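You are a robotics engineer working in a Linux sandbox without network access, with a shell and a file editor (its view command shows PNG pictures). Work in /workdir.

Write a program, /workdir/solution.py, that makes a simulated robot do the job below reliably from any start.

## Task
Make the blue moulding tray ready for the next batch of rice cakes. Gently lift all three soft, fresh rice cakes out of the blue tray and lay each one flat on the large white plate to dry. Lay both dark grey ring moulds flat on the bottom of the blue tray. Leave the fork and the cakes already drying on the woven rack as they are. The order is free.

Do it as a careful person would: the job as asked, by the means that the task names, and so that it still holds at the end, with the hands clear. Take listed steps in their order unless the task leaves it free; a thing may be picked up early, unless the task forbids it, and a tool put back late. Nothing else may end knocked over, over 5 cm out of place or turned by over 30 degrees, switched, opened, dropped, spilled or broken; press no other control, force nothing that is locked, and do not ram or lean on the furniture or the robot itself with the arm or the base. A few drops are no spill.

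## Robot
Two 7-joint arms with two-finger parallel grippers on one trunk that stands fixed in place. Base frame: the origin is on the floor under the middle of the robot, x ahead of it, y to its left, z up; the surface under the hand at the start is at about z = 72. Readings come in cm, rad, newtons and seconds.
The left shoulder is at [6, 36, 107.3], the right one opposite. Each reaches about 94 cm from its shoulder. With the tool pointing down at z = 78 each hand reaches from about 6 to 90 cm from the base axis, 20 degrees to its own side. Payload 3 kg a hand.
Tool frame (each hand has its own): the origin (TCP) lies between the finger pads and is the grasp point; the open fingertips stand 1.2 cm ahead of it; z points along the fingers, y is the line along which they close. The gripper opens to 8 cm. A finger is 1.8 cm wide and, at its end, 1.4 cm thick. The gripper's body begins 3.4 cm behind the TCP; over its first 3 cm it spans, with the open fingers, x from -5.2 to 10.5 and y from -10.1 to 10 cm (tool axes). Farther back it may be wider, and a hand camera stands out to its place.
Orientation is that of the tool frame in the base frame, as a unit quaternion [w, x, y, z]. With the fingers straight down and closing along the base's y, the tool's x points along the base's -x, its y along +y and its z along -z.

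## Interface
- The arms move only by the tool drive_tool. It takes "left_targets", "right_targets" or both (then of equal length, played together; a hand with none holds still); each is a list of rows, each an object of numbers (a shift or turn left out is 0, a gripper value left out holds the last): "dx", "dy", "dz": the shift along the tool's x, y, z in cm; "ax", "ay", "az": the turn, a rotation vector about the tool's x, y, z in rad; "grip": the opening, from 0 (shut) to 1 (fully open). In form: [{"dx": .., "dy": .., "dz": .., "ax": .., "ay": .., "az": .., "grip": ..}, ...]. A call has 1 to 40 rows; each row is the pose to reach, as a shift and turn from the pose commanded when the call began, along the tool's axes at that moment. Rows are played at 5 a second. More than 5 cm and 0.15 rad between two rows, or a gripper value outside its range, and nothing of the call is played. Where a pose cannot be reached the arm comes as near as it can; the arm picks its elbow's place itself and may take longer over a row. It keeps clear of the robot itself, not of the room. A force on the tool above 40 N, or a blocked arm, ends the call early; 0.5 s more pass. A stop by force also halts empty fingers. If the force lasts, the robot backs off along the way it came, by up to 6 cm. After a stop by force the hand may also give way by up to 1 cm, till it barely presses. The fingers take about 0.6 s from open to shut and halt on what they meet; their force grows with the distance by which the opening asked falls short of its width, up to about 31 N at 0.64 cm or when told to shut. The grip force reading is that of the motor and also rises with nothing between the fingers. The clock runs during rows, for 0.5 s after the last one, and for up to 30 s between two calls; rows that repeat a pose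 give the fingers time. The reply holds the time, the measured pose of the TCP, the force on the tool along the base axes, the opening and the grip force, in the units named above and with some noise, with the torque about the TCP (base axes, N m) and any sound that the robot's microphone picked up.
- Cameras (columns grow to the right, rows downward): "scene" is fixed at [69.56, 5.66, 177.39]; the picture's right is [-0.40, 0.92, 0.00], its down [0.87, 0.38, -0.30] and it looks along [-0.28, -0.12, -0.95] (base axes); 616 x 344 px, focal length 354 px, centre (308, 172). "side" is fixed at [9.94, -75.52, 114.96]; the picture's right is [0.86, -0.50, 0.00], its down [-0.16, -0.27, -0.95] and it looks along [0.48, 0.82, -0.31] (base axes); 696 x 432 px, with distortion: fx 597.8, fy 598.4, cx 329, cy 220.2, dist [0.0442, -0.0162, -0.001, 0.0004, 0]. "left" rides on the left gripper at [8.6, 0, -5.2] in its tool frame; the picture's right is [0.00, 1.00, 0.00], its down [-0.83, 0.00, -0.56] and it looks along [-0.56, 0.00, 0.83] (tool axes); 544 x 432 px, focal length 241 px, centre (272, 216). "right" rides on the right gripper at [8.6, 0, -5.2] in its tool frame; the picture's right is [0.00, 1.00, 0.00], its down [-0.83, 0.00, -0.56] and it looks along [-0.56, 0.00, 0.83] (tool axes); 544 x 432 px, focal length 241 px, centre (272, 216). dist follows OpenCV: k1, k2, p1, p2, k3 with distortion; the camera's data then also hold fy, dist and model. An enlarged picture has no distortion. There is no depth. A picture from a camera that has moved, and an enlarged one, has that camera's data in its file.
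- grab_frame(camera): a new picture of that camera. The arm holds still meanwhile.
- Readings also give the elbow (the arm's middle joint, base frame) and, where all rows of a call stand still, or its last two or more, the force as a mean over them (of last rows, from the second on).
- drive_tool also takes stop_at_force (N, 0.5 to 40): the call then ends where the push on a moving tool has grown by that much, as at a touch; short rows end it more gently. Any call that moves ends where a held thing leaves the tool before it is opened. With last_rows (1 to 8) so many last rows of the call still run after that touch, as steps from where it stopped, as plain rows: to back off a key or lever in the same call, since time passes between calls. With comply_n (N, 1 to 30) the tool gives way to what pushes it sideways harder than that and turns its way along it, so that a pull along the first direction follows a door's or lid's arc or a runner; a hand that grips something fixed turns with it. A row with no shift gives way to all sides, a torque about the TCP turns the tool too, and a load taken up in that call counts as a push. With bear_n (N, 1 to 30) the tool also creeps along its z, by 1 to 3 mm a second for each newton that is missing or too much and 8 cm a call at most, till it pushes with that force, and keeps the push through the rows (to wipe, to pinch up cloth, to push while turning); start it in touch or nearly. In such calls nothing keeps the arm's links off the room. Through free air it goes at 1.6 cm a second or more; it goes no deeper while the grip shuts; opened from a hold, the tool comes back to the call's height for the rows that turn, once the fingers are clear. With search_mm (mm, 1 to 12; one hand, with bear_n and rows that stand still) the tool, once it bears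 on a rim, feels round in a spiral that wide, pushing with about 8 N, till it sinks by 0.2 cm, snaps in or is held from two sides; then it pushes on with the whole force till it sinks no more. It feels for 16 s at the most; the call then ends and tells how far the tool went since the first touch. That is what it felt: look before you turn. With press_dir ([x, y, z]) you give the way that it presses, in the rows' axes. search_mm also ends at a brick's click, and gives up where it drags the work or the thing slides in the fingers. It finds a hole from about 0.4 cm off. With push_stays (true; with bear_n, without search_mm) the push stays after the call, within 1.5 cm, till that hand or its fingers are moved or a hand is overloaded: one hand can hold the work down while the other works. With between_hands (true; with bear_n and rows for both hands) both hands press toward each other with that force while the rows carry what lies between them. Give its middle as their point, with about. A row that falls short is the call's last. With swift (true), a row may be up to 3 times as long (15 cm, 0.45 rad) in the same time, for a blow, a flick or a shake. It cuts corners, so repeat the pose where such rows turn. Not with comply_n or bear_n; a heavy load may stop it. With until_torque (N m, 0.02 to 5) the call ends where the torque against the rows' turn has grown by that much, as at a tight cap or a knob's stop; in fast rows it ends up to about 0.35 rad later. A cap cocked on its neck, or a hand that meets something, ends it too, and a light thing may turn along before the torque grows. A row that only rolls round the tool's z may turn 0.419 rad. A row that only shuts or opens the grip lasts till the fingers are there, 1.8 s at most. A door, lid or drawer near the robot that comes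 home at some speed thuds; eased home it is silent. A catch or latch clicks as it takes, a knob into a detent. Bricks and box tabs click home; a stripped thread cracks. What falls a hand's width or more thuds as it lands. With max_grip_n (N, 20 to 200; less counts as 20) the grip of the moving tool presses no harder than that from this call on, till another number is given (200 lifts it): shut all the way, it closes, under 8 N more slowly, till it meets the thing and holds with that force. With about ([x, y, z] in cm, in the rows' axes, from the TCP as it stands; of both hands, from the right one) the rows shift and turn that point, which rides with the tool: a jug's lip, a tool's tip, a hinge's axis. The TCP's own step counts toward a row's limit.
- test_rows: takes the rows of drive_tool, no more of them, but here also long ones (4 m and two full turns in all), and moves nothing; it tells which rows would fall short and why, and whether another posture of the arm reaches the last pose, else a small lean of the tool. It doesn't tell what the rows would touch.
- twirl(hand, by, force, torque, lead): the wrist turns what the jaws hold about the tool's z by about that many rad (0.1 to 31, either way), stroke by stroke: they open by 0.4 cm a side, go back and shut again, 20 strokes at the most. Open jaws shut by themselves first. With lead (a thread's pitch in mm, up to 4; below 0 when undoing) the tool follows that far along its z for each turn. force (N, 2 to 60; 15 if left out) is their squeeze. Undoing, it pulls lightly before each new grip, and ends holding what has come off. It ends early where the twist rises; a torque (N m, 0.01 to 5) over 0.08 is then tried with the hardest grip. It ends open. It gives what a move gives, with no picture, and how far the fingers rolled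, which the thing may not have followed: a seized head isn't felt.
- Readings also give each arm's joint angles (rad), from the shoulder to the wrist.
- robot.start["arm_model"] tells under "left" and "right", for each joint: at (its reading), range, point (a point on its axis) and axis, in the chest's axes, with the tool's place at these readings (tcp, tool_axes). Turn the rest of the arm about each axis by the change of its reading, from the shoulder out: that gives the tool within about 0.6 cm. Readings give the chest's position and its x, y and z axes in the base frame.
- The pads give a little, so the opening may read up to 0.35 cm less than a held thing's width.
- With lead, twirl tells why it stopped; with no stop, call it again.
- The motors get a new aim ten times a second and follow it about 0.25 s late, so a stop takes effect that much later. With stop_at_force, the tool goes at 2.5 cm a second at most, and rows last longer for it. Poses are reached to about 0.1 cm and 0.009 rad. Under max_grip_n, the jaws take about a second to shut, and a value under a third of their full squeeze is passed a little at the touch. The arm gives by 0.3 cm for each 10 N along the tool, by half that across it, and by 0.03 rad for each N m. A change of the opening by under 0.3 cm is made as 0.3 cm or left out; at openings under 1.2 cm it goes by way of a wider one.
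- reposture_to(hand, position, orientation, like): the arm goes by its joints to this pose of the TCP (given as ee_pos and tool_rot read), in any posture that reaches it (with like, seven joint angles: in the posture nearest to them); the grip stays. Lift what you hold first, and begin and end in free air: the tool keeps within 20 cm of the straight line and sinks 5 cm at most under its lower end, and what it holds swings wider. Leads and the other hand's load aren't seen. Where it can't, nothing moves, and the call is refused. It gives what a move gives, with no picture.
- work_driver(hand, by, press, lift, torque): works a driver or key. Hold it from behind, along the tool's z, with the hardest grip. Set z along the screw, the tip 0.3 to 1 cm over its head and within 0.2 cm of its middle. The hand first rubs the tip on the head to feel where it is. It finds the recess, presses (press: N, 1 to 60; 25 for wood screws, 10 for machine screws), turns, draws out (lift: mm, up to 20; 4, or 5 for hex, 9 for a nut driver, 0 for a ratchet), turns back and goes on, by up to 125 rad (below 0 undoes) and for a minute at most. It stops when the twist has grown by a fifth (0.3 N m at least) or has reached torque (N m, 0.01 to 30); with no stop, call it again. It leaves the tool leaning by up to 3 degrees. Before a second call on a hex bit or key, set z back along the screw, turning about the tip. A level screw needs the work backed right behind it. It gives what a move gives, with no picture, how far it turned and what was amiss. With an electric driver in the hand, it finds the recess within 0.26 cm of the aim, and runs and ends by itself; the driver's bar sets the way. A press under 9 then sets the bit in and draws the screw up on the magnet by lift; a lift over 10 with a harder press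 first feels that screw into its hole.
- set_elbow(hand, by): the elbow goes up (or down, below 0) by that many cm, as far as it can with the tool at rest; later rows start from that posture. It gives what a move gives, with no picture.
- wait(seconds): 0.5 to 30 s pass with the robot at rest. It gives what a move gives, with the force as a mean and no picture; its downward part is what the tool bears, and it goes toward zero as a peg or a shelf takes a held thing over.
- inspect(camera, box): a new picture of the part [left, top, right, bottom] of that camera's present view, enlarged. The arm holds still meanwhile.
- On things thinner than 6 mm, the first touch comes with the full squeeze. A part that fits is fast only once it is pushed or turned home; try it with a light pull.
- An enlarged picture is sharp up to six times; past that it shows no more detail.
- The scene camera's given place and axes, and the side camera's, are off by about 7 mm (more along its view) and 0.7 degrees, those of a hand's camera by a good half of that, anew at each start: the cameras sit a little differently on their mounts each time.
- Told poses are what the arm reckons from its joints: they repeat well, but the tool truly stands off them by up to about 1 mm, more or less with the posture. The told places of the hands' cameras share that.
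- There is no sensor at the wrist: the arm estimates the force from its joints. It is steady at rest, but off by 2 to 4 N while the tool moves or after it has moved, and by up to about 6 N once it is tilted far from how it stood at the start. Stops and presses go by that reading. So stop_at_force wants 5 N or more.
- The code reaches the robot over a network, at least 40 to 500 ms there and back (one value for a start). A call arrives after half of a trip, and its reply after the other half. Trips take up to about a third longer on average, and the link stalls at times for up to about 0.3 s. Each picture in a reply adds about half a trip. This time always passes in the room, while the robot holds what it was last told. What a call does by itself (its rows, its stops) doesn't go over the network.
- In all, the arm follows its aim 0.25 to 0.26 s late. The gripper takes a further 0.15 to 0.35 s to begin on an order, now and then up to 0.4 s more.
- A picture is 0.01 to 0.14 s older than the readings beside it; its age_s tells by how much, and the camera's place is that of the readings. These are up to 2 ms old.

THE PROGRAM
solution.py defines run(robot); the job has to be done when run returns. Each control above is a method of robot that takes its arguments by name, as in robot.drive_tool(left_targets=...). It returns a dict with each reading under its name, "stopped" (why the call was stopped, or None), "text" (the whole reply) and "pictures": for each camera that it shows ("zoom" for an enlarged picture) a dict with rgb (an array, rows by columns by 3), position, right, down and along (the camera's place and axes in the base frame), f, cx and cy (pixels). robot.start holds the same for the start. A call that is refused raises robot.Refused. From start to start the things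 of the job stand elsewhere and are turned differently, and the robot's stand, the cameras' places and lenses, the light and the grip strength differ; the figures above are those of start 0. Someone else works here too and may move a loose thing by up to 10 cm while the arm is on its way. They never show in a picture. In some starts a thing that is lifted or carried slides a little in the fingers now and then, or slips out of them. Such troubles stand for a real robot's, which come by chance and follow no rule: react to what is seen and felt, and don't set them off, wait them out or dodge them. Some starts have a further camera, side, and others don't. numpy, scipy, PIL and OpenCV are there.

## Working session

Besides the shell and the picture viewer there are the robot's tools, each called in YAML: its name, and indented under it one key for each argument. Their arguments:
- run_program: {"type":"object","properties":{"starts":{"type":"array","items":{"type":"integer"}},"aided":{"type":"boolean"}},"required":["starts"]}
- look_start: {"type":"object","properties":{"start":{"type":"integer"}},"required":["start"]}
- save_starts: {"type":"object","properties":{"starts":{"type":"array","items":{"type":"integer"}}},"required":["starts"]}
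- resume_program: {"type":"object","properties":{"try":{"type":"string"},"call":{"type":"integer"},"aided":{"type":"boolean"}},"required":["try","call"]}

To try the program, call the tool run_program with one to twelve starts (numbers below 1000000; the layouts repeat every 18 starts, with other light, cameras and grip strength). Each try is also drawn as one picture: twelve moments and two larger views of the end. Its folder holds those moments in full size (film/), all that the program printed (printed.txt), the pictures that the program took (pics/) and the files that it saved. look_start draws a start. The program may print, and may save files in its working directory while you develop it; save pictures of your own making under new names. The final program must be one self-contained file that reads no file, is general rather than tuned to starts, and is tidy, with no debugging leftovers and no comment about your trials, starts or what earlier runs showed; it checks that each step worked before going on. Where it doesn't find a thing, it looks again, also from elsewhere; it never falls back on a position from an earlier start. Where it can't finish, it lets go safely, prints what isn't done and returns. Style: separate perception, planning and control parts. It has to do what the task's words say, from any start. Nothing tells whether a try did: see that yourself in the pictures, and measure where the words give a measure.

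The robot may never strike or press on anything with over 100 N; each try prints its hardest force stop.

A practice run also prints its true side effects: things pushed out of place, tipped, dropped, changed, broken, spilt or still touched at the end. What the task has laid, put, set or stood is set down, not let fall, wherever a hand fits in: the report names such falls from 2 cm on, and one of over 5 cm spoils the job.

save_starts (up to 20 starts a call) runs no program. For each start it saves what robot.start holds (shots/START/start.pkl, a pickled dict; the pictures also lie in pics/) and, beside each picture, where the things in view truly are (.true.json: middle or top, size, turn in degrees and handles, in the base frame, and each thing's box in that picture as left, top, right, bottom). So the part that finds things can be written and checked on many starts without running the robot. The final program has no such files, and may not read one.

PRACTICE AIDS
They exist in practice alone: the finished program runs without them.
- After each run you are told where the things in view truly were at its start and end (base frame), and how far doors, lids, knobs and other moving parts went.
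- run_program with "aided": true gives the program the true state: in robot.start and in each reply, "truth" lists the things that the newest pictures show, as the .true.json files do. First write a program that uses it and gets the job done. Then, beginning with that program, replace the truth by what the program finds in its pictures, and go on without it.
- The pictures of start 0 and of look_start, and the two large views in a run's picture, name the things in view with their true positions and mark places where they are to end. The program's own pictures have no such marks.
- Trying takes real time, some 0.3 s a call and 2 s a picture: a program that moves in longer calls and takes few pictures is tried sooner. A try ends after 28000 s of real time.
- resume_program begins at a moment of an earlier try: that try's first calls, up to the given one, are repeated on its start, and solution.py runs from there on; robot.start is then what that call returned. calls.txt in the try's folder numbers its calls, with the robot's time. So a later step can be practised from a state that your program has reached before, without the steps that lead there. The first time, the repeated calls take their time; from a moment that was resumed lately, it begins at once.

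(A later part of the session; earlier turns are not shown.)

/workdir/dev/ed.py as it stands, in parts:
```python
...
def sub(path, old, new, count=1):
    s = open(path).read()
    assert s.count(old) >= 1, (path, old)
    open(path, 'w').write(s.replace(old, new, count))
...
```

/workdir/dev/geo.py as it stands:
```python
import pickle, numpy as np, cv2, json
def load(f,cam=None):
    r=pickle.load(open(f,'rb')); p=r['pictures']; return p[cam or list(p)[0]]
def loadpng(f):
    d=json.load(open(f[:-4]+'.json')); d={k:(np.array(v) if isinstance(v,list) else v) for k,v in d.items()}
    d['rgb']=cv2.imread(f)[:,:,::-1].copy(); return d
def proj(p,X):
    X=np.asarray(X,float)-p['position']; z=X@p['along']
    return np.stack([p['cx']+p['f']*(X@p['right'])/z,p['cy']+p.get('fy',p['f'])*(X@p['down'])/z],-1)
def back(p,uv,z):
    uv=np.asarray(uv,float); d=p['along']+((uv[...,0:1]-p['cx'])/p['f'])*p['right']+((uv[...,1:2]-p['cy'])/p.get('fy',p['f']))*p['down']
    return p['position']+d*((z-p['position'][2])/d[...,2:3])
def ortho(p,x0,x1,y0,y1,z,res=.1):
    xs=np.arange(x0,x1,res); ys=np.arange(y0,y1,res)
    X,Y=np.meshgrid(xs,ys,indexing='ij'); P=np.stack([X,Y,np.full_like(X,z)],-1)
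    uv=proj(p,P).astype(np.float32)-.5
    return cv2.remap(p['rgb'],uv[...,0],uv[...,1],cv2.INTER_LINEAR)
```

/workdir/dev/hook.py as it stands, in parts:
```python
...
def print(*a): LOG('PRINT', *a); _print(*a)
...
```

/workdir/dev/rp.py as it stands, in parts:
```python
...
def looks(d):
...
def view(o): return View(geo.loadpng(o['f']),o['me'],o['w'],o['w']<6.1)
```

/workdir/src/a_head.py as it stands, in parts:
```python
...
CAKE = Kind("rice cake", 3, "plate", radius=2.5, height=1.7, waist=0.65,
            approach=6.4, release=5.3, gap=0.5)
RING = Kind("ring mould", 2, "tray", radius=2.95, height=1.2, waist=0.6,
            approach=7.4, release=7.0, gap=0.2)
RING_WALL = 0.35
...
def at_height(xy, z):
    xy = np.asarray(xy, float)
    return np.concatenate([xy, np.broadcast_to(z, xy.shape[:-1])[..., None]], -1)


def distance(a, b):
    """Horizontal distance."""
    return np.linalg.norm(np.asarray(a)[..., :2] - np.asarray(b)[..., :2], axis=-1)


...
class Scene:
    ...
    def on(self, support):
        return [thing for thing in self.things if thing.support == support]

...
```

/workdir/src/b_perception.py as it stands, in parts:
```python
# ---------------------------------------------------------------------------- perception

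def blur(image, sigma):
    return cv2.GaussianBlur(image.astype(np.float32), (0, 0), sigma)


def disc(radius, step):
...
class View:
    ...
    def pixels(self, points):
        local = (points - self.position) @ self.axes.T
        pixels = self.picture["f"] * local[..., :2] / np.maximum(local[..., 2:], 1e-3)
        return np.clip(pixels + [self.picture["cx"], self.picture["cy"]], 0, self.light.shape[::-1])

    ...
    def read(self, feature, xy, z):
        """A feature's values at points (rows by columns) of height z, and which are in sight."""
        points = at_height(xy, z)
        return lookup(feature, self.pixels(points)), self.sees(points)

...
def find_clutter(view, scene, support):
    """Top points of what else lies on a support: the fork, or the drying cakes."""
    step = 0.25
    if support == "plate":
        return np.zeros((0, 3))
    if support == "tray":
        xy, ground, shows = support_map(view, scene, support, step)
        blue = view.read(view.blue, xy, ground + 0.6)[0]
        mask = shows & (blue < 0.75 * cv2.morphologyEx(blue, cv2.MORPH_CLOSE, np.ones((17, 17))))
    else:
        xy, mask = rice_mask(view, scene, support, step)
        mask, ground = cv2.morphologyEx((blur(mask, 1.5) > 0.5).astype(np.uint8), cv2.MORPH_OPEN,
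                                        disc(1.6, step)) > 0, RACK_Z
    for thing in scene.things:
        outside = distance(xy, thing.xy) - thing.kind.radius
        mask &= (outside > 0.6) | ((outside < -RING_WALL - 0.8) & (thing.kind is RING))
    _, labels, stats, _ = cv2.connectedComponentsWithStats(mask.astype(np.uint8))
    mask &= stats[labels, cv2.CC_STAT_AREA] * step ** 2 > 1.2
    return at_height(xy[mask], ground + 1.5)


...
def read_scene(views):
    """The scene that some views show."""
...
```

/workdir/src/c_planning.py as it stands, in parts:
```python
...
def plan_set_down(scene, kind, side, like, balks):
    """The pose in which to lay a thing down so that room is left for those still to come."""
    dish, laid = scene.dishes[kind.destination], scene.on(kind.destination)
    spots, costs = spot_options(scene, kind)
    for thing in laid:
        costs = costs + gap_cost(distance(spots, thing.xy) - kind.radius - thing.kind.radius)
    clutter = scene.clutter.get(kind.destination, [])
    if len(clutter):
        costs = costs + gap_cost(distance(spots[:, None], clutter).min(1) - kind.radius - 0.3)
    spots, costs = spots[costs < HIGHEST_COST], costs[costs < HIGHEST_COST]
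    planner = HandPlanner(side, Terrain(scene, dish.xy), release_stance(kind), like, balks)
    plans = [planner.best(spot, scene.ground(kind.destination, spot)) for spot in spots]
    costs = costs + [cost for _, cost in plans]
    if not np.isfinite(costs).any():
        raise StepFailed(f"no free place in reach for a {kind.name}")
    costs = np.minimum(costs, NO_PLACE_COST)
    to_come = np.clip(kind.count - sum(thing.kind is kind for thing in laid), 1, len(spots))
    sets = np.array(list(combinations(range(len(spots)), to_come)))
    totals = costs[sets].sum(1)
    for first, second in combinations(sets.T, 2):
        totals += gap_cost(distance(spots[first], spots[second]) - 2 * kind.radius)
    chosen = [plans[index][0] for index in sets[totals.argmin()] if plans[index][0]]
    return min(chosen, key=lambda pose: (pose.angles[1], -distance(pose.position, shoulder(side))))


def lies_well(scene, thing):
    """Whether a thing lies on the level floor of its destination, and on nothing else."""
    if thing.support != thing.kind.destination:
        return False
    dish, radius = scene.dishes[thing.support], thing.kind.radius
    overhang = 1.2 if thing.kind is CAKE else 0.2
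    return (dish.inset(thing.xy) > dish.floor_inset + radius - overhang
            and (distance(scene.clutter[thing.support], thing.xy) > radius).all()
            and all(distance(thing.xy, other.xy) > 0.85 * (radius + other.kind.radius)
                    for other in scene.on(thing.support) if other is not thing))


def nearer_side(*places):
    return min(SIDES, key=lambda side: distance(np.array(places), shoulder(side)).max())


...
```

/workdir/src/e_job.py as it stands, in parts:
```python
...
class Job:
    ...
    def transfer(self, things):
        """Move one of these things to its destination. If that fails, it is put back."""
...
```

```bash
cd /workdir && cat src/e_job.py; cat dev/hook.py dev/build.sh dev/rp.py dev/ed.py dev/sum.py
```

```text
# ----------------------------------------------------------------------------------- job

FIRST_LOOKS = [((55, -3), -0.1), ((35, -5), -0.35)]
FURTHER_LOOKS = [((62, -14), -0.1), ((35, 7), -0.35), ((35, -17), -0.35), ((26, -5), -0.45),
                 ((60, 14), -0.2), ((48, -5), -0.45)]
LOOK_AHEAD = {"tray": 0.0, "plate": 15.0}
SPARE_TRIES = 6


class Job:
    def __init__(self, robot):
        self.arms = {side: Arm(robot, side) for side in SIDES}
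        self.arm = self.arms["left"]
        self.scene = Scene()
        self.drying = None
        self.balks = []
        self.before_loss = None
        self.fallen = []

    def park(self):
        self.arm.travel(park_pose(self.arm.side))

    def use(self, side):
        """Work with this arm; the other one is parked first."""
        if side != self.arm.side:
            self.park()
            self.arm = self.arms[side]

    def survey(self):
        """Look over the whole work place, from further places while something is missing."""
        views = []
        looks = sorted(FIRST_LOOKS, key=lambda look: distance(look[0], self.arm.pose.position))
        for xy, pitch in looks + FURTHER_LOOKS:
            pose = camera_pose(xy, pitch)
            if not reachable(self.arm.side, pose.position, pose.angles):
                self.use(nearer_side(xy))
            self.arm.travel(pose)
            views.append(self.arm.look())
            if len(views) >= len(FIRST_LOOKS):
                self.scene = read_scene(views)
                if not missing(self.scene):
                    break
        if self.drying is None:
            self.drying = self.scene.clutter["rack"]
        elif missing(self.scene) == [CAKE.name]:
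            add_stray_cakes(views, self.scene, self.drying)
        if self.before_loss is not None:
            self.fallen += [thing for thing in self.scene.things if not thing.among(self.before_loss)]
            self.before_loss = None

    def waiting(self):
        """The things still to be laid. One that has fallen is laid anew, wherever it lies."""
        return [thing for thing in self.scene.things if thing.kind.destination in self.scene.dishes
                and (thing.among(self.fallen) or not lies_well(self.scene, thing))]

    def choose(self, things):
        """The thing that is easiest to take, the side that takes it, and the pose."""
        choices = []
        for thing in things:
            side = nearer_side(thing.xy, self.scene.dishes[thing.kind.destination].xy)
            rest = replace(self.scene, things=[t for t in self.scene.things if t is not thing])
            set_down = plan_set_down(rest, thing.kind, side, (0, 0, 0), self.balks)
            pose, cost = plan_grasp(self.scene, thing, side, set_down.angles[0], self.balks)
            choices.append((cost, thing, side, pose))
        _, thing, side, pose = min(choices, key=lambda choice: choice[0])
        if pose is None:
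            raise StepFailed(f"no way to take a {thing.kind.name}")
        return thing, side, pose

    def look_for(self, thing):
        """The thing as it is seen from where the hand is, or None."""
        seen = observe(self.arm.look(), self.scene, thing.support, [thing.kind], close=True)
        return next((other for other in seen if other.among([thing])), None)

    def approach(self, thing, pose):
        """Bring the hand above a thing and look closely. Gives the thing as seen, and the grasp."""
        name = thing.kind.name
        for _ in range(3):
            self.go_above(pose)
            thing, hover = self.look_for(thing), pose
            if thing is None:
                raise StepFailed(f"the {name} is not where it was")
            pose, _ = plan_grasp(self.scene, thing, self.arm.side, hover.angles[0], self.balks)
            if pose is None:
                raise StepFailed(f"no way to take the {name}")
            if np.abs(pose.angles - hover.angles).sum() < 0.5:
                break
        return thing, pose

    def go_above(self, pose):
        if not self.arm.travel(pose):
            self.balks.append(pose)
            raise StepFailed(f"the {self.arm.side} hand did not get to where it was sent")

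    def lower(self, pose, beyond, tolerance):
        """Lower the hand to a pose. False if it met something on its way down."""
        self.go_above(pose)
        if not self.arm.descend(pose, beyond, tolerance):
            self.balks.append(pose)
            self.arm.rise(2.5)
            return False
        return True

    def lift_cake(self):
        """Close on a cake and raise it a little. Whether it comes along."""
        arm = self.arm
        arm.set_opening(CAKE_HOLD + 0.45)
        arm.set_opening(CAKE_HOLD)
        arm.rise(1.2)
        before = arm.look()
        arm.rise(0.7)
        after = arm.look()
        return shows_rice(after) and cake_slide(before, after) < 0.45

    def lift_ring(self):
        """Close on a ring and raise it a little. Whether it comes along."""
        arm = self.arm
        arm.rise(RING.gap)
        arm.set_opening(0, max_grip_n=GRIP_FORCE)
        arm.rise(1.5)
        return arm.opening > 2 * RING.radius - 0.8

    def take(self, thing, pose):
        """Grip a thing with the fingertips on the ground beside it."""
        self.arm.set_opening(thing.kind.approach)
        if not self.lower(pose, beyond=0.7, tolerance=0.6):
            raise StepFailed("the hand met something on its way down")
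        ground_pose = self.arm.pose
        self.scene.things.remove(thing)
        self.arm.load = thing.kind
        if not (self.lift_cake() if thing.kind is CAKE else self.lift_ring()):
            self.arm.follow([ground_pose.raised(0.2)], CREEP, stop_at_force=TOUCH_FORCE)
            self.balks.append(pose)
            raise StepFailed(f"the {thing.kind.name} did not come up with the hand")
        self.fallen = [other for other in self.fallen if not other.among([thing])]

    def carry_to(self, pose):
        """Carry the load to a pose and look from there; None if the hand did not get there."""
        arm, kind = self.arm, self.arm.load
        arrived = arm.travel(pose)
        view = arm.look()
        if not (shows_rice(view) if kind is CAKE else arm.opening > RING.radius):
            arm.load = None
            raise StepFailed(f"the {kind.name} slipped out of the hand")
        return view if arrived else None

    def find_again(self, name):
        """Look for a dish, and what lies in it, with the load in the hand. Whether it has moved."""
        known, count = self.scene.dishes[name], len(self.scene.on(name))
        looks = sorted(FIRST_LOOKS + FURTHER_LOOKS,
                       key=lambda look: distance(look[0], known.xy - [LOOK_AHEAD[name], 0]))
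        for pose in [self.arm.pose.raised(12)] + [camera_pose(*look) for look in looks]:
            view = reachable(self.arm.side, pose.position, pose.angles) and self.carry_to(pose)
            dish = view and FIND_DISH[name](view)
            if dish:
                self.scene.dishes[name] = dish
                self.scene.clear(name)
                if len(observe(view, self.scene, name, (CAKE, RING))) >= count:
                    return distance(dish.xy, known.xy) > 1
        raise StepFailed(f"the {name} is not to be found")

    def bring_down(self, like):
        """Carry the load to its destination, look there, and lower it to the floor."""
        kind, name, sure = self.arm.load, self.arm.load.destination, False
        for _ in range(6):
            hover = plan_set_down(self.scene, kind, self.arm.side, like, self.balks)
            view = self.carry_to(hover)
            if view is None:
                self.balks.append(hover)
            elif sure or DISH_STAYS[name](view, self.scene.dishes[name]):
                observe(view, self.scene, name, [kind])
                like = (hover.angles[0], *like[1:])
                pose = plan_set_down(self.scene, kind, self.arm.side, like, self.balks)
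                if self.lower(pose, *((0, 0.15) if kind is CAKE else (0.9, 1.2))):
                    return
                sure = False
            else:
                sure = not self.find_again(name)
        raise StepFailed(f"the {kind.name} could not be brought to the {name}")

    def let_go(self):
        """Open the hand where it is, and raise it."""
        arm = self.arm
        if arm.load:
            arm.set_opening(arm.load.release)
            arm.load = None
        arm.follow([arm.pose.raised(2.5)], CAREFUL)
        arm.follow([arm.pose.aloft()], LOADED)
        arm.set_opening(FULL_OPENING)

    def transfer(self, things):
        """Move one of these things to its destination. If that fails, it is put back."""
        thing, side, pose = self.choose(things)
        self.use(side)
        thing, pose = self.approach(thing, pose)
        kind, arm = thing.kind, self.arm
        try:
            self.take(thing, pose)
            self.before_loss = list(self.scene.things)
            try:
                self.bring_down(pose.angles)
            except StepFailed:
                if arm.load:
                    arm.travel(pose)
                    arm.descend(pose, 0.7, 0.6)
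                raise
        finally:
            self.let_go()
        if not self.look_for(replace(thing, support=kind.destination, xy=arm.pose.position[:2])):
            raise StepFailed(f"the {kind.name} is not where it was laid")
        self.before_loss = None

    def work(self):
        self.use("right")
        tries = {kind: kind.count + SPARE_TRIES for kind in (CAKE, RING)}
        while True:
            self.survey()
            waiting = [thing for thing in self.waiting() if tries[thing.kind]]
            if not waiting:
                return
            kind = CAKE if any(thing.kind is CAKE for thing in waiting) else RING
            tries[kind] -= 1
            try:
                self.transfer([thing for thing in waiting if thing.kind is kind])
            except StepFailed as failure:
                print(f"Looking again: {failure}.")

    def shortcomings(self):
        return ([f"{name} not found" for name in missing(self.scene)]
                + [f"a {thing.kind.name} does not lie well in the {thing.kind.destination}"
                   for thing in self.scene.things if not lies_well(self.scene, thing)])


def run(robot):
    job = Job(robot)
    for step in (job.work, job.park):
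        try:
            step()
        except robot.Refused as refusal:
            print(f"Stopped: {refusal}.")
    shortcomings = job.shortcomings()
    print("Not done: " + "; ".join(shortcomings) + "." if shortcomings else
          "Done: the cakes lie on the plate and the rings in the tray.")


# ---- dev hook
import pickle, traceback, time as _time
np.set_printoptions(precision=2, suppress=True, linewidth=200)
_log = []
def LOG(*a):
    _log.append(' '.join(str(x) for x in a))
    with open('log.txt', 'a') as f: f.write(_log[-1] + '\n')
class _Spy:
    def __init__(s, r): s.r = r; s.n = 0; s.start = r.start; s.Refused = r.Refused
    def grab_frame(s, camera):
        s.n += 1; rep = s.r.grab_frame(camera=camera)
        t = [(x['name'][:5], x.get('centre', x.get('top'))) for x in rep.get('truth', []) if 'drying' not in x['name']]
        LOG(s.n, 'LOOK', camera, t)
        return rep
    def drive_tool(s, **k):
        s.n += 1; rep = s.r.drive_tool(**k); h = 'left' if 'left_targets' in k else 'right'
        q = Rotation.from_quat(np.roll(rep[h + '_tool_rot'], -1)).as_matrix()
        a = Rotation.from_matrix(q * [-1, 1, -1]).as_euler('ZYX') * [1, -1, 1]
        LOG(s.n, 't', rep['clock'], h[0], len(k[h + '_targets']), {x: y for x, y in k.items() if 'targets' not in x} or '', rep[h + '_ee_pos'], a, 'F', rep[h + '_contact_force'], 'w', rep[h + '_width'], rep[h + '_finger_force'], (rep['stopped'] or '')[:110], [l for l in rep['text'].split('\n') if 'sound' in l.lower() or 'short' in l.lower()] or '')
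        return rep
def _wrap(name, fmt):
    f = globals()[name]
    def g(*a, **k):
        t = _time.process_time(); r = f(*a, **k); LOG('  ', name, fmt(r, *a), 'cpu %.1f' % (_time.process_time() - t)); return r
    globals()[name] = g
_th = lambda ts: [(t.kind.name[:4], t.support, str(t.xy), round(float(t.match), 2)) for t in ts]
_wrap('read_scene', lambda r, *a: (r.dishes, _th(r.things)))
_wrap('plan_grasp', lambda r, *a: r)
_wrap('plan_set_down', lambda r, *a: r)
_wrap('plate_stays', lambda r, v, p: (r, p, track_plate(v, p)))
DISH_STAYS['plate'] = plate_stays
_wrap('measure_mount_error', lambda r, *a: r)
_obs = observe
def observe(view, scene, support, kinds, close=False):
    r = _obs(view, scene, support, kinds, close)
    if view.position[2] < 100: LOG('   observe', support, _th(r), len(scene.clutter.get(support, [])))
    return r
_run = run
_print = print
def print(*a): LOG('PRINT', *a); _print(*a)
def run(robot):
    try: _run(_Spy(robot))
    except Exception:
        LOG(traceback.format_exc()); raise
#!/bin/bash
# build.sh [dev-hook files...]: final file when no hook is given
cd /workdir
if [ $# -eq 0 ]; then cat src/[a-e]_*.py | grep -v '# DEV$' > solution.py; else cat src/[a-e]_*.py "$@" > solution.py; fi
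python3 -m pyflakes solution.py 2>/dev/null; python3 -c "import ast;ast.parse(open('solution.py').read())"; wc -l solution.py
"""replay helpers: the looks of a run with their readings"""
import sys,glob,re,ast,os; sys.path.insert(0,'/workdir/dev')
import geo,numpy as np
def LOG(*a): pass
exec(''.join(open(f).read() for f in sorted(glob.glob('/workdir/src/[a-e]_*.py'))))
np.set_printoptions(precision=2,suppress=True,linewidth=200)
def looks(d):
    fs=[f for f in sorted(glob.glob(d+'/pics/*.png')) if not os.path.basename(f).startswith('000')]
    L=open(d+'/log.txt').read().split('\n'); w={'l':8.,'r':8.}; out=[]; me={}
    for i,l in enumerate(L):
        m=re.match(r'\d+ t [\d.]+ ([lr]) .* w ([\d.]+) ',l)
        if m: w[m.group(1)]=float(m.group(2))
        m=re.match(r'(\d+) LOOK (\w+) (.*)',l)
        if m:
            h=m.group(2)[0]
            mm=re.search(r'measure_mount_error \(array\(\[(.*?)\]\), np.float64\((.*?)\)',L[i+1])
            if mm: me.setdefault(h,[]).append((float(mm.group(2)),[float(x) for x in mm.group(1).split(',')]))
            out.append(dict(n=int(m.group(1)),side=m.group(2),w=w[h],truth=ast.literal_eval(m.group(3)),me=np.array(max(me[h])[1]),nxt=L[i+1:i+4]))
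    assert len(out)==len(fs),(d,len(out),len(fs))
    for o,f in zip(out,fs):
        o['f']=f; o['z']=geo.loadpng(f)['position'][2]
    return out
def view(o): return View(geo.loadpng(o['f']),o['me'],o['w'],o['w']<6.1)
A, B, C, D, J = ('/workdir/src/%s.py' % n for n in ('a_head', 'b_perception', 'c_planning', 'd_control', 'e_job'))
def sub(path, old, new, count=1):
    s = open(path).read()
    assert s.count(old) >= 1, (path, old)
    open(path, 'w').write(s.replace(old, new, count))
def cut(path, start, end, new):
    s = open(path).read()
    i = s.index(start); j = s.index(end, i) if end else len(s)
    open(path, 'w').write(s[:i] + new + s[j:])
import sys,glob,re
for d in sorted(glob.glob(f'runs/{sys.argv[1]}_start*'), key=lambda s:int(s.split('start')[1])):
    L=open(d+'/log.txt').read().split('\n'); print('==',d,'layout',int(d.split('start')[1])%18)
    out=[]; 
    for i,l in enumerate(L):
        if l.startswith('PRINT') or 'Error' in l: out.append('\n   '+l[:160]+'\n  ')
        elif l.startswith('NCC'): out.append(l)
        elif l.startswith('grain'): out.append('g'+l[6:])
        elif l.startswith('tray_stays'): out.append('T'+l[10:])
        elif 'plate_stays' in l: out.append('P'+('1' if 'True' in l[:30] else '0'))
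        elif '40 N' in l: out.append('SPIKE@'+l.split()[0])
        elif 'stopped' in l and 'changed by as much' not in l: out.append('STOP@'+l.split()[0]+l[l.index('stopped'):][:90])
        elif "'stop_at_force': 5" in l:
            m=re.search(r"\} \[(.*?)\] \[(.*?)\]",l); p=m.group(1).split(','); a=[float(x) for x in m.group(2).split()]
            out.append('| z%s%s'%(p[2].strip(), ' a%s'%a[1:] if max(map(abs,a[1:]))>0.02 else '')+('t' if 'stopped' in l else ''))
    print('  ',' '.join(out))
```

```bash
cd /workdir && grep -n "read_scene\|observe\|LOOK" runs/011_start43/log.txt | cut -c1-420 | sed -n 28,62p
```

```text
112:71 LOOK right [('fresh', [72.6, -8.9, 73.4]), ('dinne', [74.4, -12.3, 73.5]), ('fresh', [40.9, -14.4, 73.9]), ('fresh', [77.7, -11.9, 73.6]), ('ring ', [54.3, -1.3, 72.6]), ('blue ', [35.2, -7.3, 72.3]), ('ring ', [71.8, 10.6, 72.6]), ('blue ', [35.2, -7.3, 74.6]), ('fork', [31.3, -1.4, 72.9]), ('steel', [38.3, -43.0, 66.6]), ('plain', [38.6, -43.8, 63.9])]
114:73 LOOK right [('fresh', [72.6, -8.9, 73.4]), ('dinne', [74.4, -12.3, 73.5]), ('fresh', [40.9, -14.5, 74.4]), ('fresh', [77.7, -11.9, 73.6]), ('ring ', [54.3, -1.3, 72.6]), ('blue ', [35.2, -7.3, 72.3]), ('ring ', [71.8, 10.6, 72.6]), ('blue ', [35.2, -7.3, 74.6]), ('fork', [31.3, -1.4, 72.9]), ('steel', [38.3, -43.0, 66.6]), ('plain', [38.6, -43.8, 63.9])]
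119:75 LOOK right [('fresh', [72.6, -8.9, 73.4]), ('dinne', [74.4, -12.3, 73.5]), ('fresh', [72.3, -15.5, 79.9]), ('fresh', [77.7, -11.9, 73.6]), ('ring ', [54.3, -1.3, 72.6]), ('blue ', [35.2, -7.3, 72.3]), ('ring ', [71.8, 10.6, 72.6]), ('stain', [64.8, -39.7, 65.7])]
122:   observe plate [] 0
131:83 LOOK right [('fresh', [72.6, -8.9, 73.4]), ('dinne', [74.4, -12.3, 73.5]), ('fresh', [72.3, -15.6, 73.4]), ('fresh', [77.7, -11.9, 73.6]), ('ring ', [54.3, -1.3, 72.6]), ('blue ', [35.2, -7.3, 72.3]), ('ring ', [71.8, 10.6, 72.6]), ('stain', [64.8, -39.7, 65.7])]
132:   observe plate [('rice', 'plate', '[72.74 -8.77]', 0.94), ('rice', 'plate', '[ 77.75 -11.81]', 0.92), ('rice', 'plate', '[ 72.44 -15.53]', 0.92)] 0
134:85 LOOK right [('fresh', [72.6, -8.9, 73.4]), ('dinne', [74.4, -12.3, 73.5]), ('fresh', [72.3, -15.6, 73.4]), ('fresh', [77.7, -11.9, 73.6]), ('ring ', [54.3, -1.3, 72.6]), ('blue ', [35.2, -7.3, 72.3]), ('ring ', [71.8, 10.6, 72.6])]
136:87 LOOK right [('fresh', [72.6, -8.9, 73.4]), ('dinne', [74.4, -12.3, 73.5]), ('fresh', [72.3, -15.6, 73.4]), ('fresh', [77.7, -11.9, 73.6]), ('ring ', [54.3, -1.3, 72.6]), ('blue ', [35.2, -7.3, 72.3]), ('ring ', [71.8, 10.6, 72.6]), ('blue ', [35.2, -7.3, 74.6]), ('fork', [31.3, -1.4, 72.9])]
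137:   read_scene ({'tray': Tray(xy=array([35.4 , -7.25]), yaw=np.float64(1.603864115013716)), 'plate': Plate(xy=array([ 74.43, -12.04]))}, [('rice', 'plate', '[72.83 -8.91]', 0.71), ('rice', 'plate', '[ 72.14 -15.47]', 0.71), ('rice', 'plate', '[ 77.49 -11.83]', 0.69), ('ring', 'rack', '[54.55 -1.21]', 0.96), ('ring', 'rack', '[72.3  10.74]', 0.85)]) cpu 0.8
143:89 LOOK right [('fresh', [72.6, -8.9, 73.4]), ('dinne', [74.4, -12.3, 73.5]), ('fresh', [72.3, -15.6, 73.4]), ('fresh', [77.7, -11.9, 73.6]), ('ring ', [54.3, -1.3, 72.6]), ('blue ', [35.2, -7.3, 72.3]), ('ring ', [71.8, 10.6, 72.6]), ('blue ', [35.2, -7.3, 74.6]), ('fork', [31.3, -1.4, 72.9])]
144:   observe rack [('ring', 'rack', '[54.6  -1.27]', 1.0)] 15274
155:98 LOOK right [('fresh', [72.6, -8.9, 73.4]), ('dinne', [74.4, -12.3, 73.5]), ('fresh', [72.3, -15.6, 73.4]), ('fresh', [77.7, -11.9, 73.6]), ('ring ', [39.9, -2.1, 80.0]), ('blue ', [35.2, -7.3, 72.3]), ('ring ', [71.8, 10.6, 72.6]), ('blue ', [35.2, -7.3, 74.6]), ('fork', [31.3, -1.4, 72.9])]
157:   observe tray [] 504
166:106 LOOK right [('fresh', [72.6, -8.9, 73.4]), ('dinne', [74.4, -12.3, 73.5]), ('fresh', [72.3, -15.6, 73.4]), ('fresh', [77.7, -11.9, 73.6]), ('ring ', [39.9, -2.1, 72.9]), ('blue ', [35.2, -7.3, 72.3]), ('ring ', [71.8, 10.6, 72.6]), ('blue ', [35.2, -7.3, 74.6]), ('fork', [31.3, -1.4, 72.9])]
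167:   observe tray [('ring', 'tray', '[40.19 -2.07]', 1.0)] 520
169:108 LOOK right [('fresh', [72.6, -8.9, 73.4]), ('dinne', [74.4, -12.3, 73.5]), ('fresh', [72.3, -15.6, 73.4]), ('fresh', [77.7, -11.9, 73.6]), ('ring ', [39.9, -2.1, 72.9]), ('blue ', [35.2, -7.3, 72.3]), ('ring ', [71.8, 10.6, 72.6]), ('blue ', [35.2, -7.3, 74.6]), ('fork', [31.3, -1.4, 72.9])]
171:110 LOOK right [('fresh', [72.6, -8.9, 73.4]), ('dinne', [74.4, -12.3, 73.5]), ('fresh', [72.3, -15.6, 73.4]), ('fresh', [77.7, -11.9, 73.6]), ('ring ', [39.9, -2.1, 72.9]), ('blue ', [35.2, -7.3, 72.3]), ('ring ', [71.8, 10.6, 72.6])]
172:   read_scene ({'tray': Tray(xy=array([35.42, -7.23]), yaw=np.float64(1.603651250336788)), 'plate': Plate(xy=array([ 73.85, -12.07]))}, [('rice', 'plate', '[72.71 -8.87]', 0.79), ('rice', 'plate', '[ 78.01 -11.59]', 0.79), ('rice', 'plate', '[ 72.6  -15.45]', 0.71), ('ring', 'rack', '[71.98 10.78]', 1.0), ('ring', 'tray', '[40.09 -1.96]', 1.0)]) cpu 0.7
178:112 LOOK right [('fresh', [72.6, -8.9, 73.4]), ('dinne', [74.4, -12.3, 73.5]), ('fresh', [72.3, -15.6, 73.4]), ('fresh', [77.7, -11.9, 73.6]), ('ring ', [39.9, -2.1, 72.9]), ('blue ', [35.2, -7.3, 72.3]), ('ring ', [71.8, 10.6, 72.6]), ('blue ', [35.2, -7.3, 74.6]), ('fork', [31.3, -1.4, 72.9])]
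179:   observe tray [('ring', 'tray', '[40.2  -2.06]', 1.0)] 502
190:121 LOOK right [('fresh', [72.6, -8.9, 73.4]), ('dinne', [74.4, -12.3, 73.5]), ('fresh', [72.3, -15.6, 73.4]), ('fresh', [77.7, -11.9, 73.6]), ('ring ', [39.9, -2.1, 79.9]), ('blue ', [35.2, -7.3, 72.3]), ('ring ', [71.8, 10.6, 72.6]), ('blue ', [35.2, -7.3, 74.6]), ('fork', [31.3, -1.4, 72.9])]
192:   observe tray [] 512
201:129 LOOK right [('fresh', [72.6, -8.9, 73.4]), ('dinne', [74.4, -12.3, 73.5]), ('fresh', [72.3, -15.6, 73.4]), ('fresh', [77.7, -11.9, 73.6]), ('ring ', [39.9, -2.0, 72.9]), ('blue ', [35.2, -7.3, 72.3]), ('ring ', [71.8, 10.6, 72.6]), ('blue ', [35.2, -7.3, 74.6]), ('fork', [31.3, -1.4, 72.9])]
202:   observe tray [('ring', 'tray', '[40.22 -2.02]', 1.0)] 522
204:131 LOOK right [('fresh', [72.6, -8.9, 73.4]), ('dinne', [74.4, -12.3, 73.5]), ('fresh', [72.3, -15.6, 73.4]), ('fresh', [77.7, -11.9, 73.6]), ('ring ', [39.9, -2.0, 72.9]), ('blue ', [35.2, -7.3, 72.3]), ('ring ', [71.8, 10.6, 72.6]), ('blue ', [35.2, -7.3, 74.6]), ('fork', [31.3, -1.4, 72.9])]
206:133 LOOK right [('fresh', [72.6, -8.9, 73.4]), ('dinne', [74.4, -12.3, 73.5]), ('fresh', [72.3, -15.6, 73.4]), ('fresh', [77.7, -11.9, 73.6]), ('ring ', [39.9, -2.0, 72.9]), ('blue ', [35.2, -7.3, 72.3]), ('ring ', [71.8, 10.6, 72.6])]
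207:   read_scene ({'tray': Tray(xy=array([35.4 , -7.24]), yaw=np.float64(1.6048887226739894)), 'plate': Plate(xy=array([ 73.81, -12.09]))}, [('rice', 'plate', '[ 72.58 -15.5 ]', 0.85), ('rice', 'plate', '[72.85 -8.88]', 0.77), ('rice', 'plate', '[ 77.55 -12.  ]', 0.71), ('ring', 'rack', '[72.03 10.76]', 1.0), ('ring', 'tray', '[40.06 -1.91]', 1.0)]) cpu 0.7
213:135 LOOK right [('fresh', [72.6, -8.9, 73.4]), ('dinne', [74.4, -12.3, 73.5]), ('fresh', [72.3, -15.6, 73.4]), ('fresh', [77.7, -11.9, 73.6]), ('ring ', [39.9, -2.0, 72.9]), ('blue ', [35.2, -7.3, 72.3]), ('ring ', [71.8, 10.6, 72.6]), ('blue ', [35.2, -7.3, 74.6]), ('fork', [31.3, -1.4, 72.9])]
214:   observe tray [('ring', 'tray', '[40.21 -1.96]', 1.0)] 481
225:144 LOOK right [('fresh', [72.6, -8.9, 73.4]), ('dinne', [74.4, -12.3, 73.5]), ('fresh', [72.3, -15.6, 73.4]), ('fresh', [77.7, -11.9, 73.6]), ('ring ', [39.9, -2.2, 80.0]), ('blue ', [35.2, -7.3, 72.3]), ('ring ', [71.8, 10.6, 72.6]), ('blue ', [35.2, -7.3, 74.6]), ('fork', [31.3, -1.4, 72.9])]
227:   observe tray [] 491
236:152 LOOK right [('fresh', [72.6, -8.9, 73.4]), ('dinne', [74.4, -12.3, 73.5]), ('fresh', [72.3, -15.6, 73.4]), ('fresh', [77.7, -11.9, 73.6]), ('ring ', [39.9, -2.1, 72.9]), ('blue ', [35.2, -7.3, 72.3]), ('ring ', [71.8, 10.6, 72.6]), ('blue ', [35.2, -7.3, 74.6]), ('fork', [31.3, -1.4, 72.9])]
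237:   observe tray [('ring', 'tray', '[40.13 -1.99]', 1.0)] 496
239:154 LOOK right [('fresh', [72.6, -8.9, 73.4]), ('dinne', [74.4, -12.3, 73.5]), ('fresh', [72.3, -15.6, 73.4]), ('fresh', [77.7, -11.9, 73.6]), ('ring ', [39.9, -2.1, 72.9]), ('blue ', [35.2, -7.3, 72.3]), ('ring ', [71.8, 10.6, 72.6]), ('blue ', [35.2, -7.3, 74.6]), ('fork', [31.3, -1.4, 72.9])]
241:156 LOOK right [('fresh', [72.6, -8.9, 73.4]), ('dinne', [74.4, -12.3, 73.5]), ('fresh', [72.3, -15.6, 73.4]), ('fresh', [77.7, -11.9, 73.6]), ('ring ', [39.9, -2.1, 72.9]), ('blue ', [35.2, -7.3, 72.3]), ('ring ', [71.8, 10.6, 72.6])]
```

```bash
cd /workdir && cat > /tmp/t43.py <<'E'
exec(open('dev/rp.py').read())
import cv2
ls=looks('runs/011_start43')
vs=[view(o) for o in ls if o['n'] in (108,110)]
sc=read_scene(vs)
print(sc.dishes)
ims=[]
for v in vs:
    im=v.picture['rgb'].copy()
    c=find_clutter(v,sc,'tray')
    raw=im.copy()
    for p in v.pixels(c-[0,0,0.9]): im[int(min(p[1],431)),int(min(p[0],543))]=(255,0,0)
    ims+= [raw,im]
    for t in sc.on('tray'): print(t, len(c) and distance(c,t.xy).min())
out=np.vstack([np.hstack(ims[:2]),np.hstack(ims[2:])])
cv2.imwrite('/tmp/o.png',cv2.resize(out[...,::-1],None,fx=1.4,fy=1.4))
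E
python3 /tmp/t43.py
```

```text
{'tray': Tray(xy=array([35.41, -7.24]), yaw=np.float64(1.603958892292652)), 'plate': Plate(xy=array([ 73.85, -12.07]))}
Thing(kind=Kind(name='ring mould', count=2, destination='tray', radius=2.95, height=1.2, waist=0.6, approach=7.4, release=7.0, gap=0.2), support='tray', xy=array([40.09, -1.96]), ground=72.35, match=np.float64(1.0)) 0.921805822890579
Thing(kind=Kind(name='ring mould', count=2, destination='tray', radius=2.95, height=1.2, waist=0.6, approach=7.4, release=7.0, gap=0.2), support='tray', xy=array([40.09, -1.96]), ground=72.35, match=np.float64(1.0)) 0
```

View /tmp/o.png

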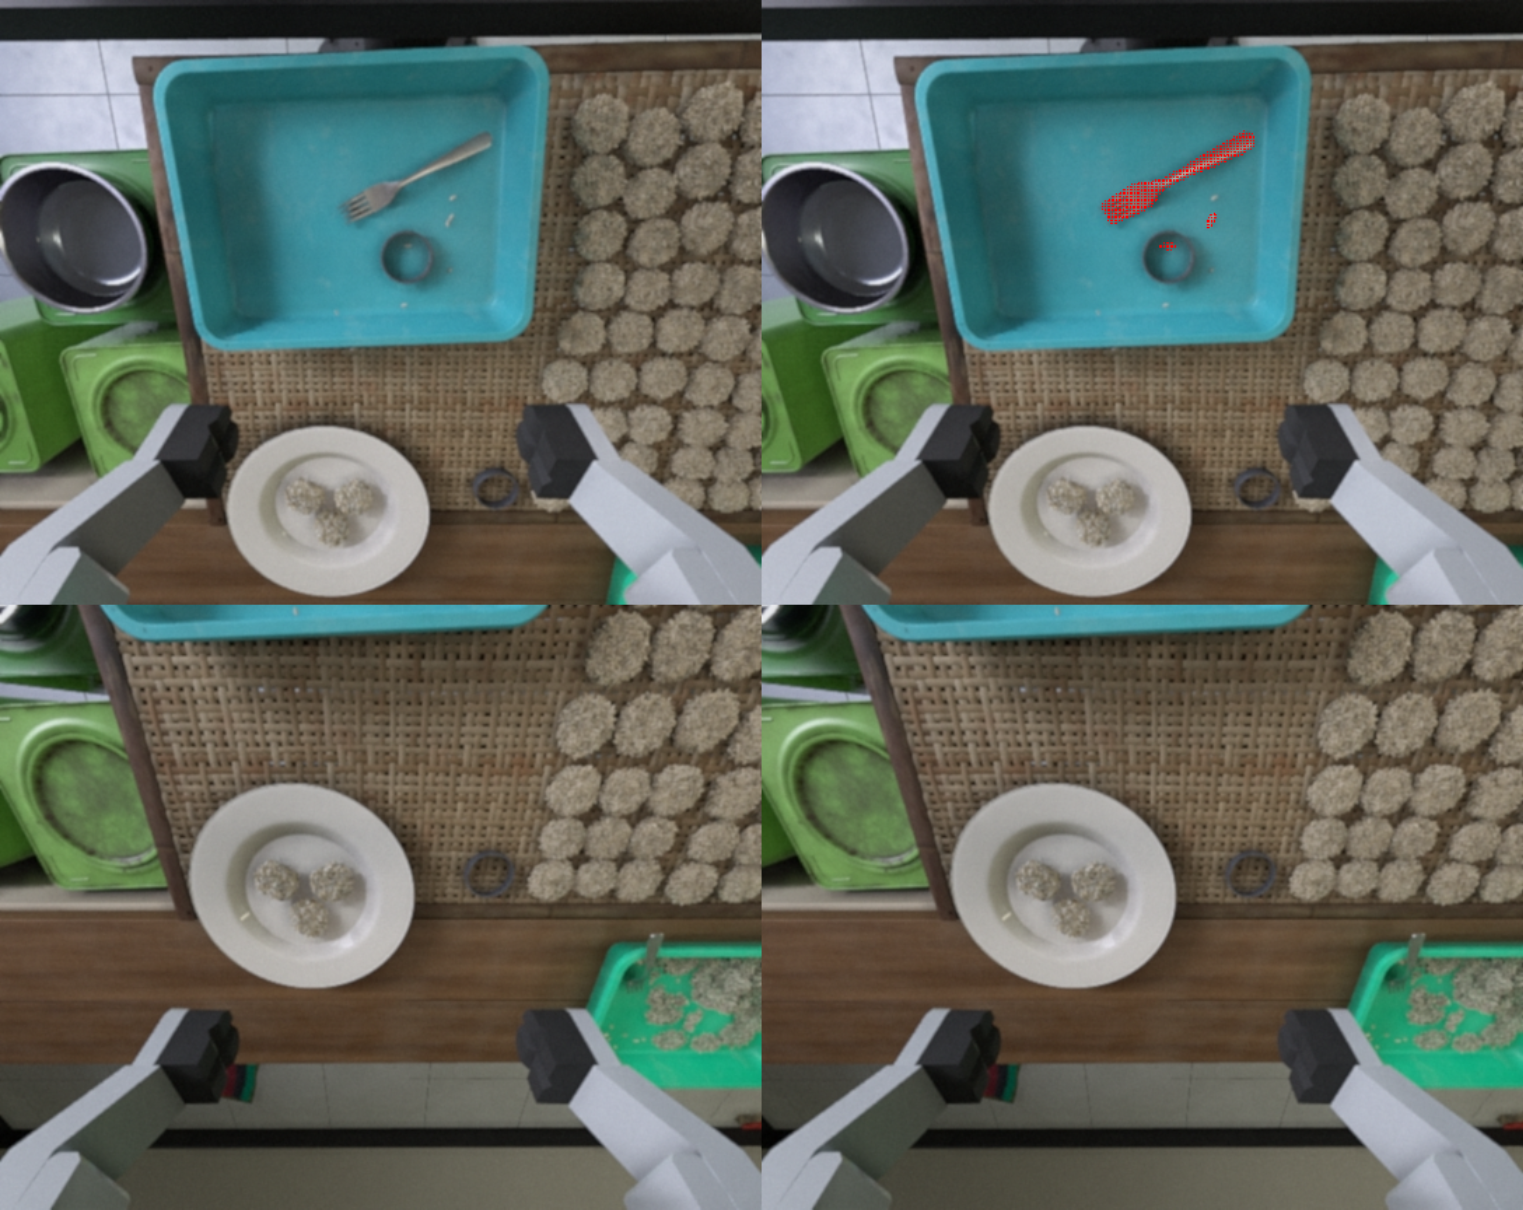

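```bash
cd /workdir && cat > /tmp/e.py <<'E'
exec(open('dev/ed.py').read())
sub(B,'''        outside = distance(xy, thing.xy) - thing.kind.radius
        mask &= (outside > 0.6) | ((outside < -RING_WALL - 0.8) & (thing.kind is RING))
''','''        mask &= distance(xy, thing.xy) > thing.kind.radius + OUTLINE_BLUR
''')
sub(B,'''step ** 2 > 1.2
    return at_height(xy[mask], ground + 1.5)''','''step ** 2 > 3.5
    return at_height(xy[mask], ground + 1.5)''')
sub(B,'''# ---------------------------------------------------------------------------- perception

''','''# ---------------------------------------------------------------------------- perception

OUTLINE_BLUR = 0.6


''')
sub(C,'''(distance(scene.clutter[thing.support], thing.xy) > radius).all()''','''(distance(scene.clutter[thing.support], thing.xy) > radius + OUTLINE_BLUR + 0.25).all()''')
sub(C,'''.min(1) - kind.radius - 0.3)''','''.min(1) - kind.radius - 1.0)''')
E
python3 /tmp/e.py
cat > /tmp/t_cl.py <<'E'
exec(open('dev/rp.py').read())
import cv2,glob
res=[]
for d in sorted(glob.glob('runs/01[01]_start*')):
    ls=[o for o in looks(d)]
    for o in ls:
        if o['z']>105 and any(t[0]=='fork' for t in o['truth']):
            v=view(o)
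            sc=read_scene([v])
            if 'tray' not in sc.dishes: continue
            c=sc.clutter['tray']
            m=np.zeros((200,200),np.uint8); ij=np.round((c[:,:2]-sc.dishes['tray'].xy)/0.25+100).astype(int); m[ij[:,0],ij[:,1]]=1
            n,l,st,_=cv2.connectedComponentsWithStats(m)
            print(d[-2:],o['n'],st[1:,4]/16,[(lies_well(sc,t),round(distance(c,t.xy).min()-2.95,1)) for t in sc.on('tray') if t.kind is RING],end=' ; ')
    print()
E
python3 /tmp/t_cl.py
```

```text
36 105 [31.38] [(True, np.float64(3.4))] ; 36 128 [31.5] [(True, np.float64(3.5)), (True, np.float64(3.0))] ; 
37 3 [34.88] [] ; 37 31 [34.69] [] ; 37 58 [34.75] [] ; 37 83 [34.81] [] ; 37 108 [34.75] [] ; 37 129 [34.94] [(True, np.float64(3.1))] ; 37 153 [34.62] [(True, np.float64(2.3)), (True, np.float64(3.2))] ; 
38 5 [ 4.06 35.19] [] ; 38 30 [ 4.   34.94] [] ; 38 55 [ 3.94 35.19] [] ; 38 82 [ 4.31 34.88] [] ; 38 104 [ 3.62 37.  ] [(True, np.float64(3.2))] ; 38 127 [37.31] [(True, np.float64(3.2)), (True, np.float64(2.3))] ; 
39 5 [35.38] [] ; 39 30 [35.31] [] ; 39 55 [35.] [] ; 39 80 [34.75] [] ; 39 102 [35.81] [(True, np.float64(2.6))] ; 39 125 [35.94] [(True, np.float64(2.4)), (True, np.float64(2.6))] ; 
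40 126 [36.31] [(True, np.float64(2.5))] ; 40 149 [36.25] [(True, np.float64(2.6)), (True, np.float64(2.9))] ; 
41 5 [33.] [] ; 41 32 [32.75] [] ; 41 59 [32.62] [] ; 41 61 [32.88] [] ; 41 67 [33.12] [] ; 41 69 [32.56] [] ; 41 75 [33.44] [] ; 41 77 [32.88] [] ; 41 83 [32.81] [] ; 41 85 [32.88] [] ; 41 109 [36.44] [(True, np.float64(2.7))] ; 41 132 [36.25] [(True, np.float64(2.7)), (True, np.float64(2.1))] ; 
42 5 [35.81] [] ; 42 31 [35.62] [] ; 42 58 [34.56] [] ; 42 85 [34.75] [] ; 42 107 [33.44] [(True, np.float64(2.6))] ; 42 134 [33.88] [(True, np.float64(2.7)), (True, np.float64(3.3))] ; 
43 3 [36.44] [] ; 43 32 [36.5] [] ; 43 60 [35.94] [] ; 43 87 [35.81] [] ; 43 108 [35.75] [(True, np.float64(2.9))] ; 43 131 [35.69] [(True, np.float64(3.0))] ; 43 154 [36.38] [(True, np.float64(2.9))] ; 43 177 [36.19] [(True, np.float64(3.0))] ; 43 200 [35.88] [(True, np.float64(3.0))] ; 43 223 [35.94] [(True, np.float64(2.9))] ; 43 246 [36.12] [(True, np.float64(3.0))] ; 43 269 [35.62] [(True, np.float64(2.9))] ; 
44 5 [30.31] [] ; 44 31 [30.19  8.25] [] ; 44 57 [29.94] [] ; 44 84 [30.19  6.5   3.56] [] ; 44 106 [29.62] [(True, np.float64(3.5))] ; 44 129 [30.12] [(True, np.float64(3.5)), (True, np.float64(3.2))] ; 
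45 109 [34.62] [(True, np.float64(2.1))] ; 45 132 [34.38] [(True, np.float64(2.1)), (True, np.float64(3.0))] ; 
46 5 [34.88] [] ; 46 31 [34.44] [] ; 46 58 [35.] [] ; 46 89 [34.69] [] ; 46 111 [34.94] [(True, np.float64(2.5))] ; 46 134 [35.] [(True, np.float64(2.5)), (True, np.float64(3.0))] ; 46 157 [35.06] [(True, np.float64(2.5)), (True, np.float64(3.0))] ; 
47 107 [33.62] [(True, np.float64(2.5))] ; 47 130 [33.56] [(True, np.float64(2.1)), (True, np.float64(2.5))] ; 
59 5 [34.81] [] ; 59 33 [34.62] [] ; 59 61 [34.81] [] ; 59 89 [34.94] [] ; 59 111 [35.38] [(True, np.float64(3.0))] ; 59 134 [35.31] [(True, np.float64(3.0)), (True, np.float64(2.6))] ; 
```

```bash
cd /workdir && cat > /tmp/t43.py <<'E'
exec(open('dev/rp.py').read())
import cv2
ims=[]
for d,n in (('011_start44',31),('011_start44',84),('010_start38',82),('010_start38',104)):
    v=[view(o) for o in looks('runs/'+d) if o['n']==n][0]
    sc=read_scene([v])
    im=v.picture['rgb'].copy()
    c=find_clutter(v,sc,'tray')
    for p in v.pixels(c-[0,0,0.9]): im[int(min(p[1],431)),int(min(p[0],543))]=(255,0,0)
    ims+= [im[:290,60:460]]
out=np.vstack([np.hstack(ims[:2]),np.hstack(ims[2:])])
cv2.imwrite('/tmp/o.png',cv2.resize(out[...,::-1],None,fx=1.6,fy=1.6))
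E
python3 /tmp/t43.py
```

```text
(no output)
```

View /tmp/o.png

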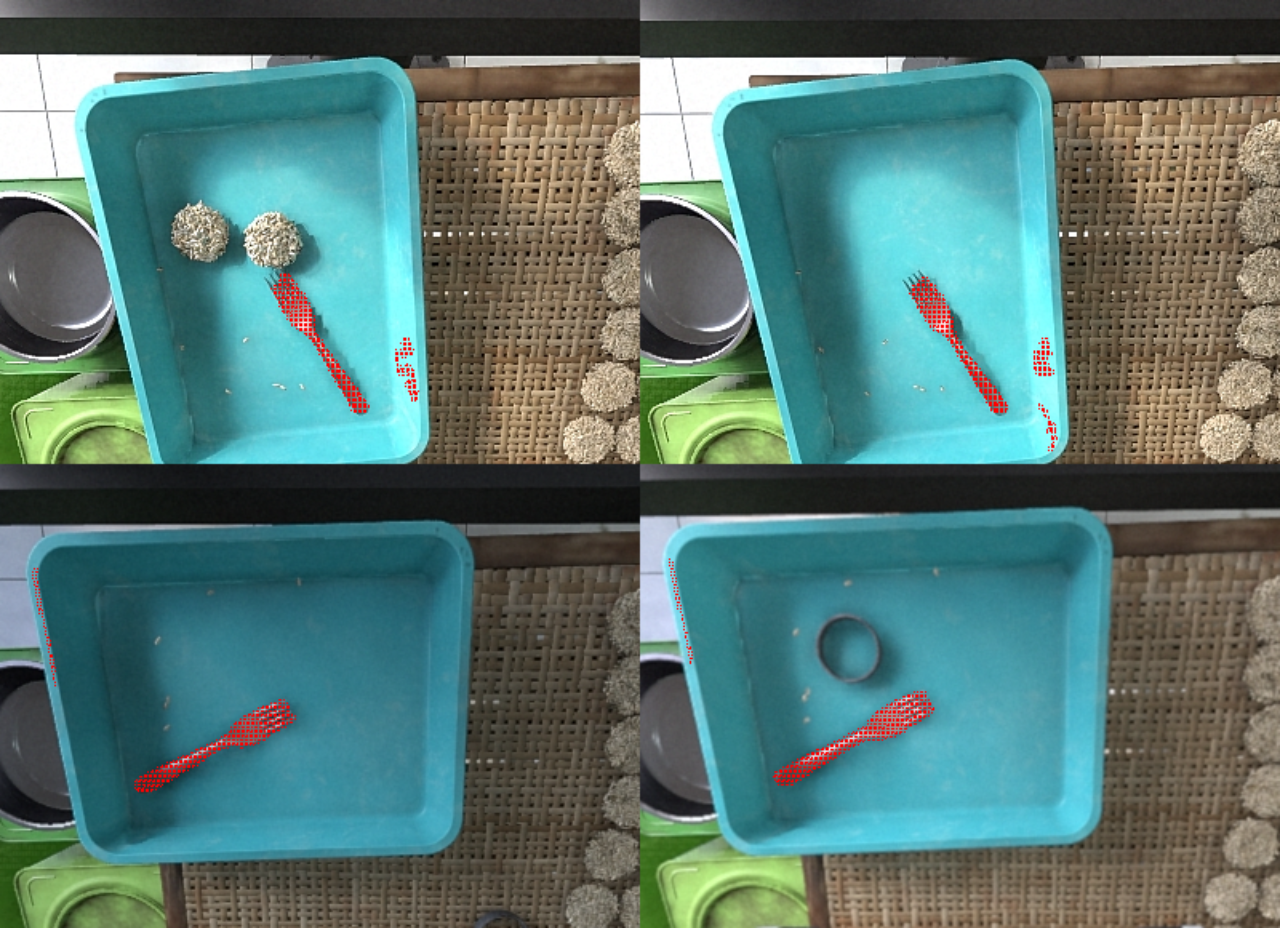

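```bash
cd /workdir && cat > /tmp/e.py <<'E'
exec(open('dev/ed.py').read())
sub(J,'''            kind = CAKE if any(thing.kind is CAKE for thing in waiting) else RING
            tries[kind] -= 1
            try:
                self.transfer([thing for thing in waiting if thing.kind is kind])
''','''            things = next_in_turn(waiting)
            tries[things[0].kind] -= 1
            try:
                self.transfer(things)
''')
sub(C,'''def nearer_side(''','''def next_in_turn(things):
    """Cakes come before rings, and what is still to be brought before what is to be laid anew."""
    def turn(thing):
        return thing.kind is RING, thing.support == thing.kind.destination

    return [thing for thing in things if turn(thing) == min(map(turn, things))]


def nearer_side(''')
E
python3 /tmp/e.py; dev/build.sh dev/hook.py
```

```text
1237 solution.py
```

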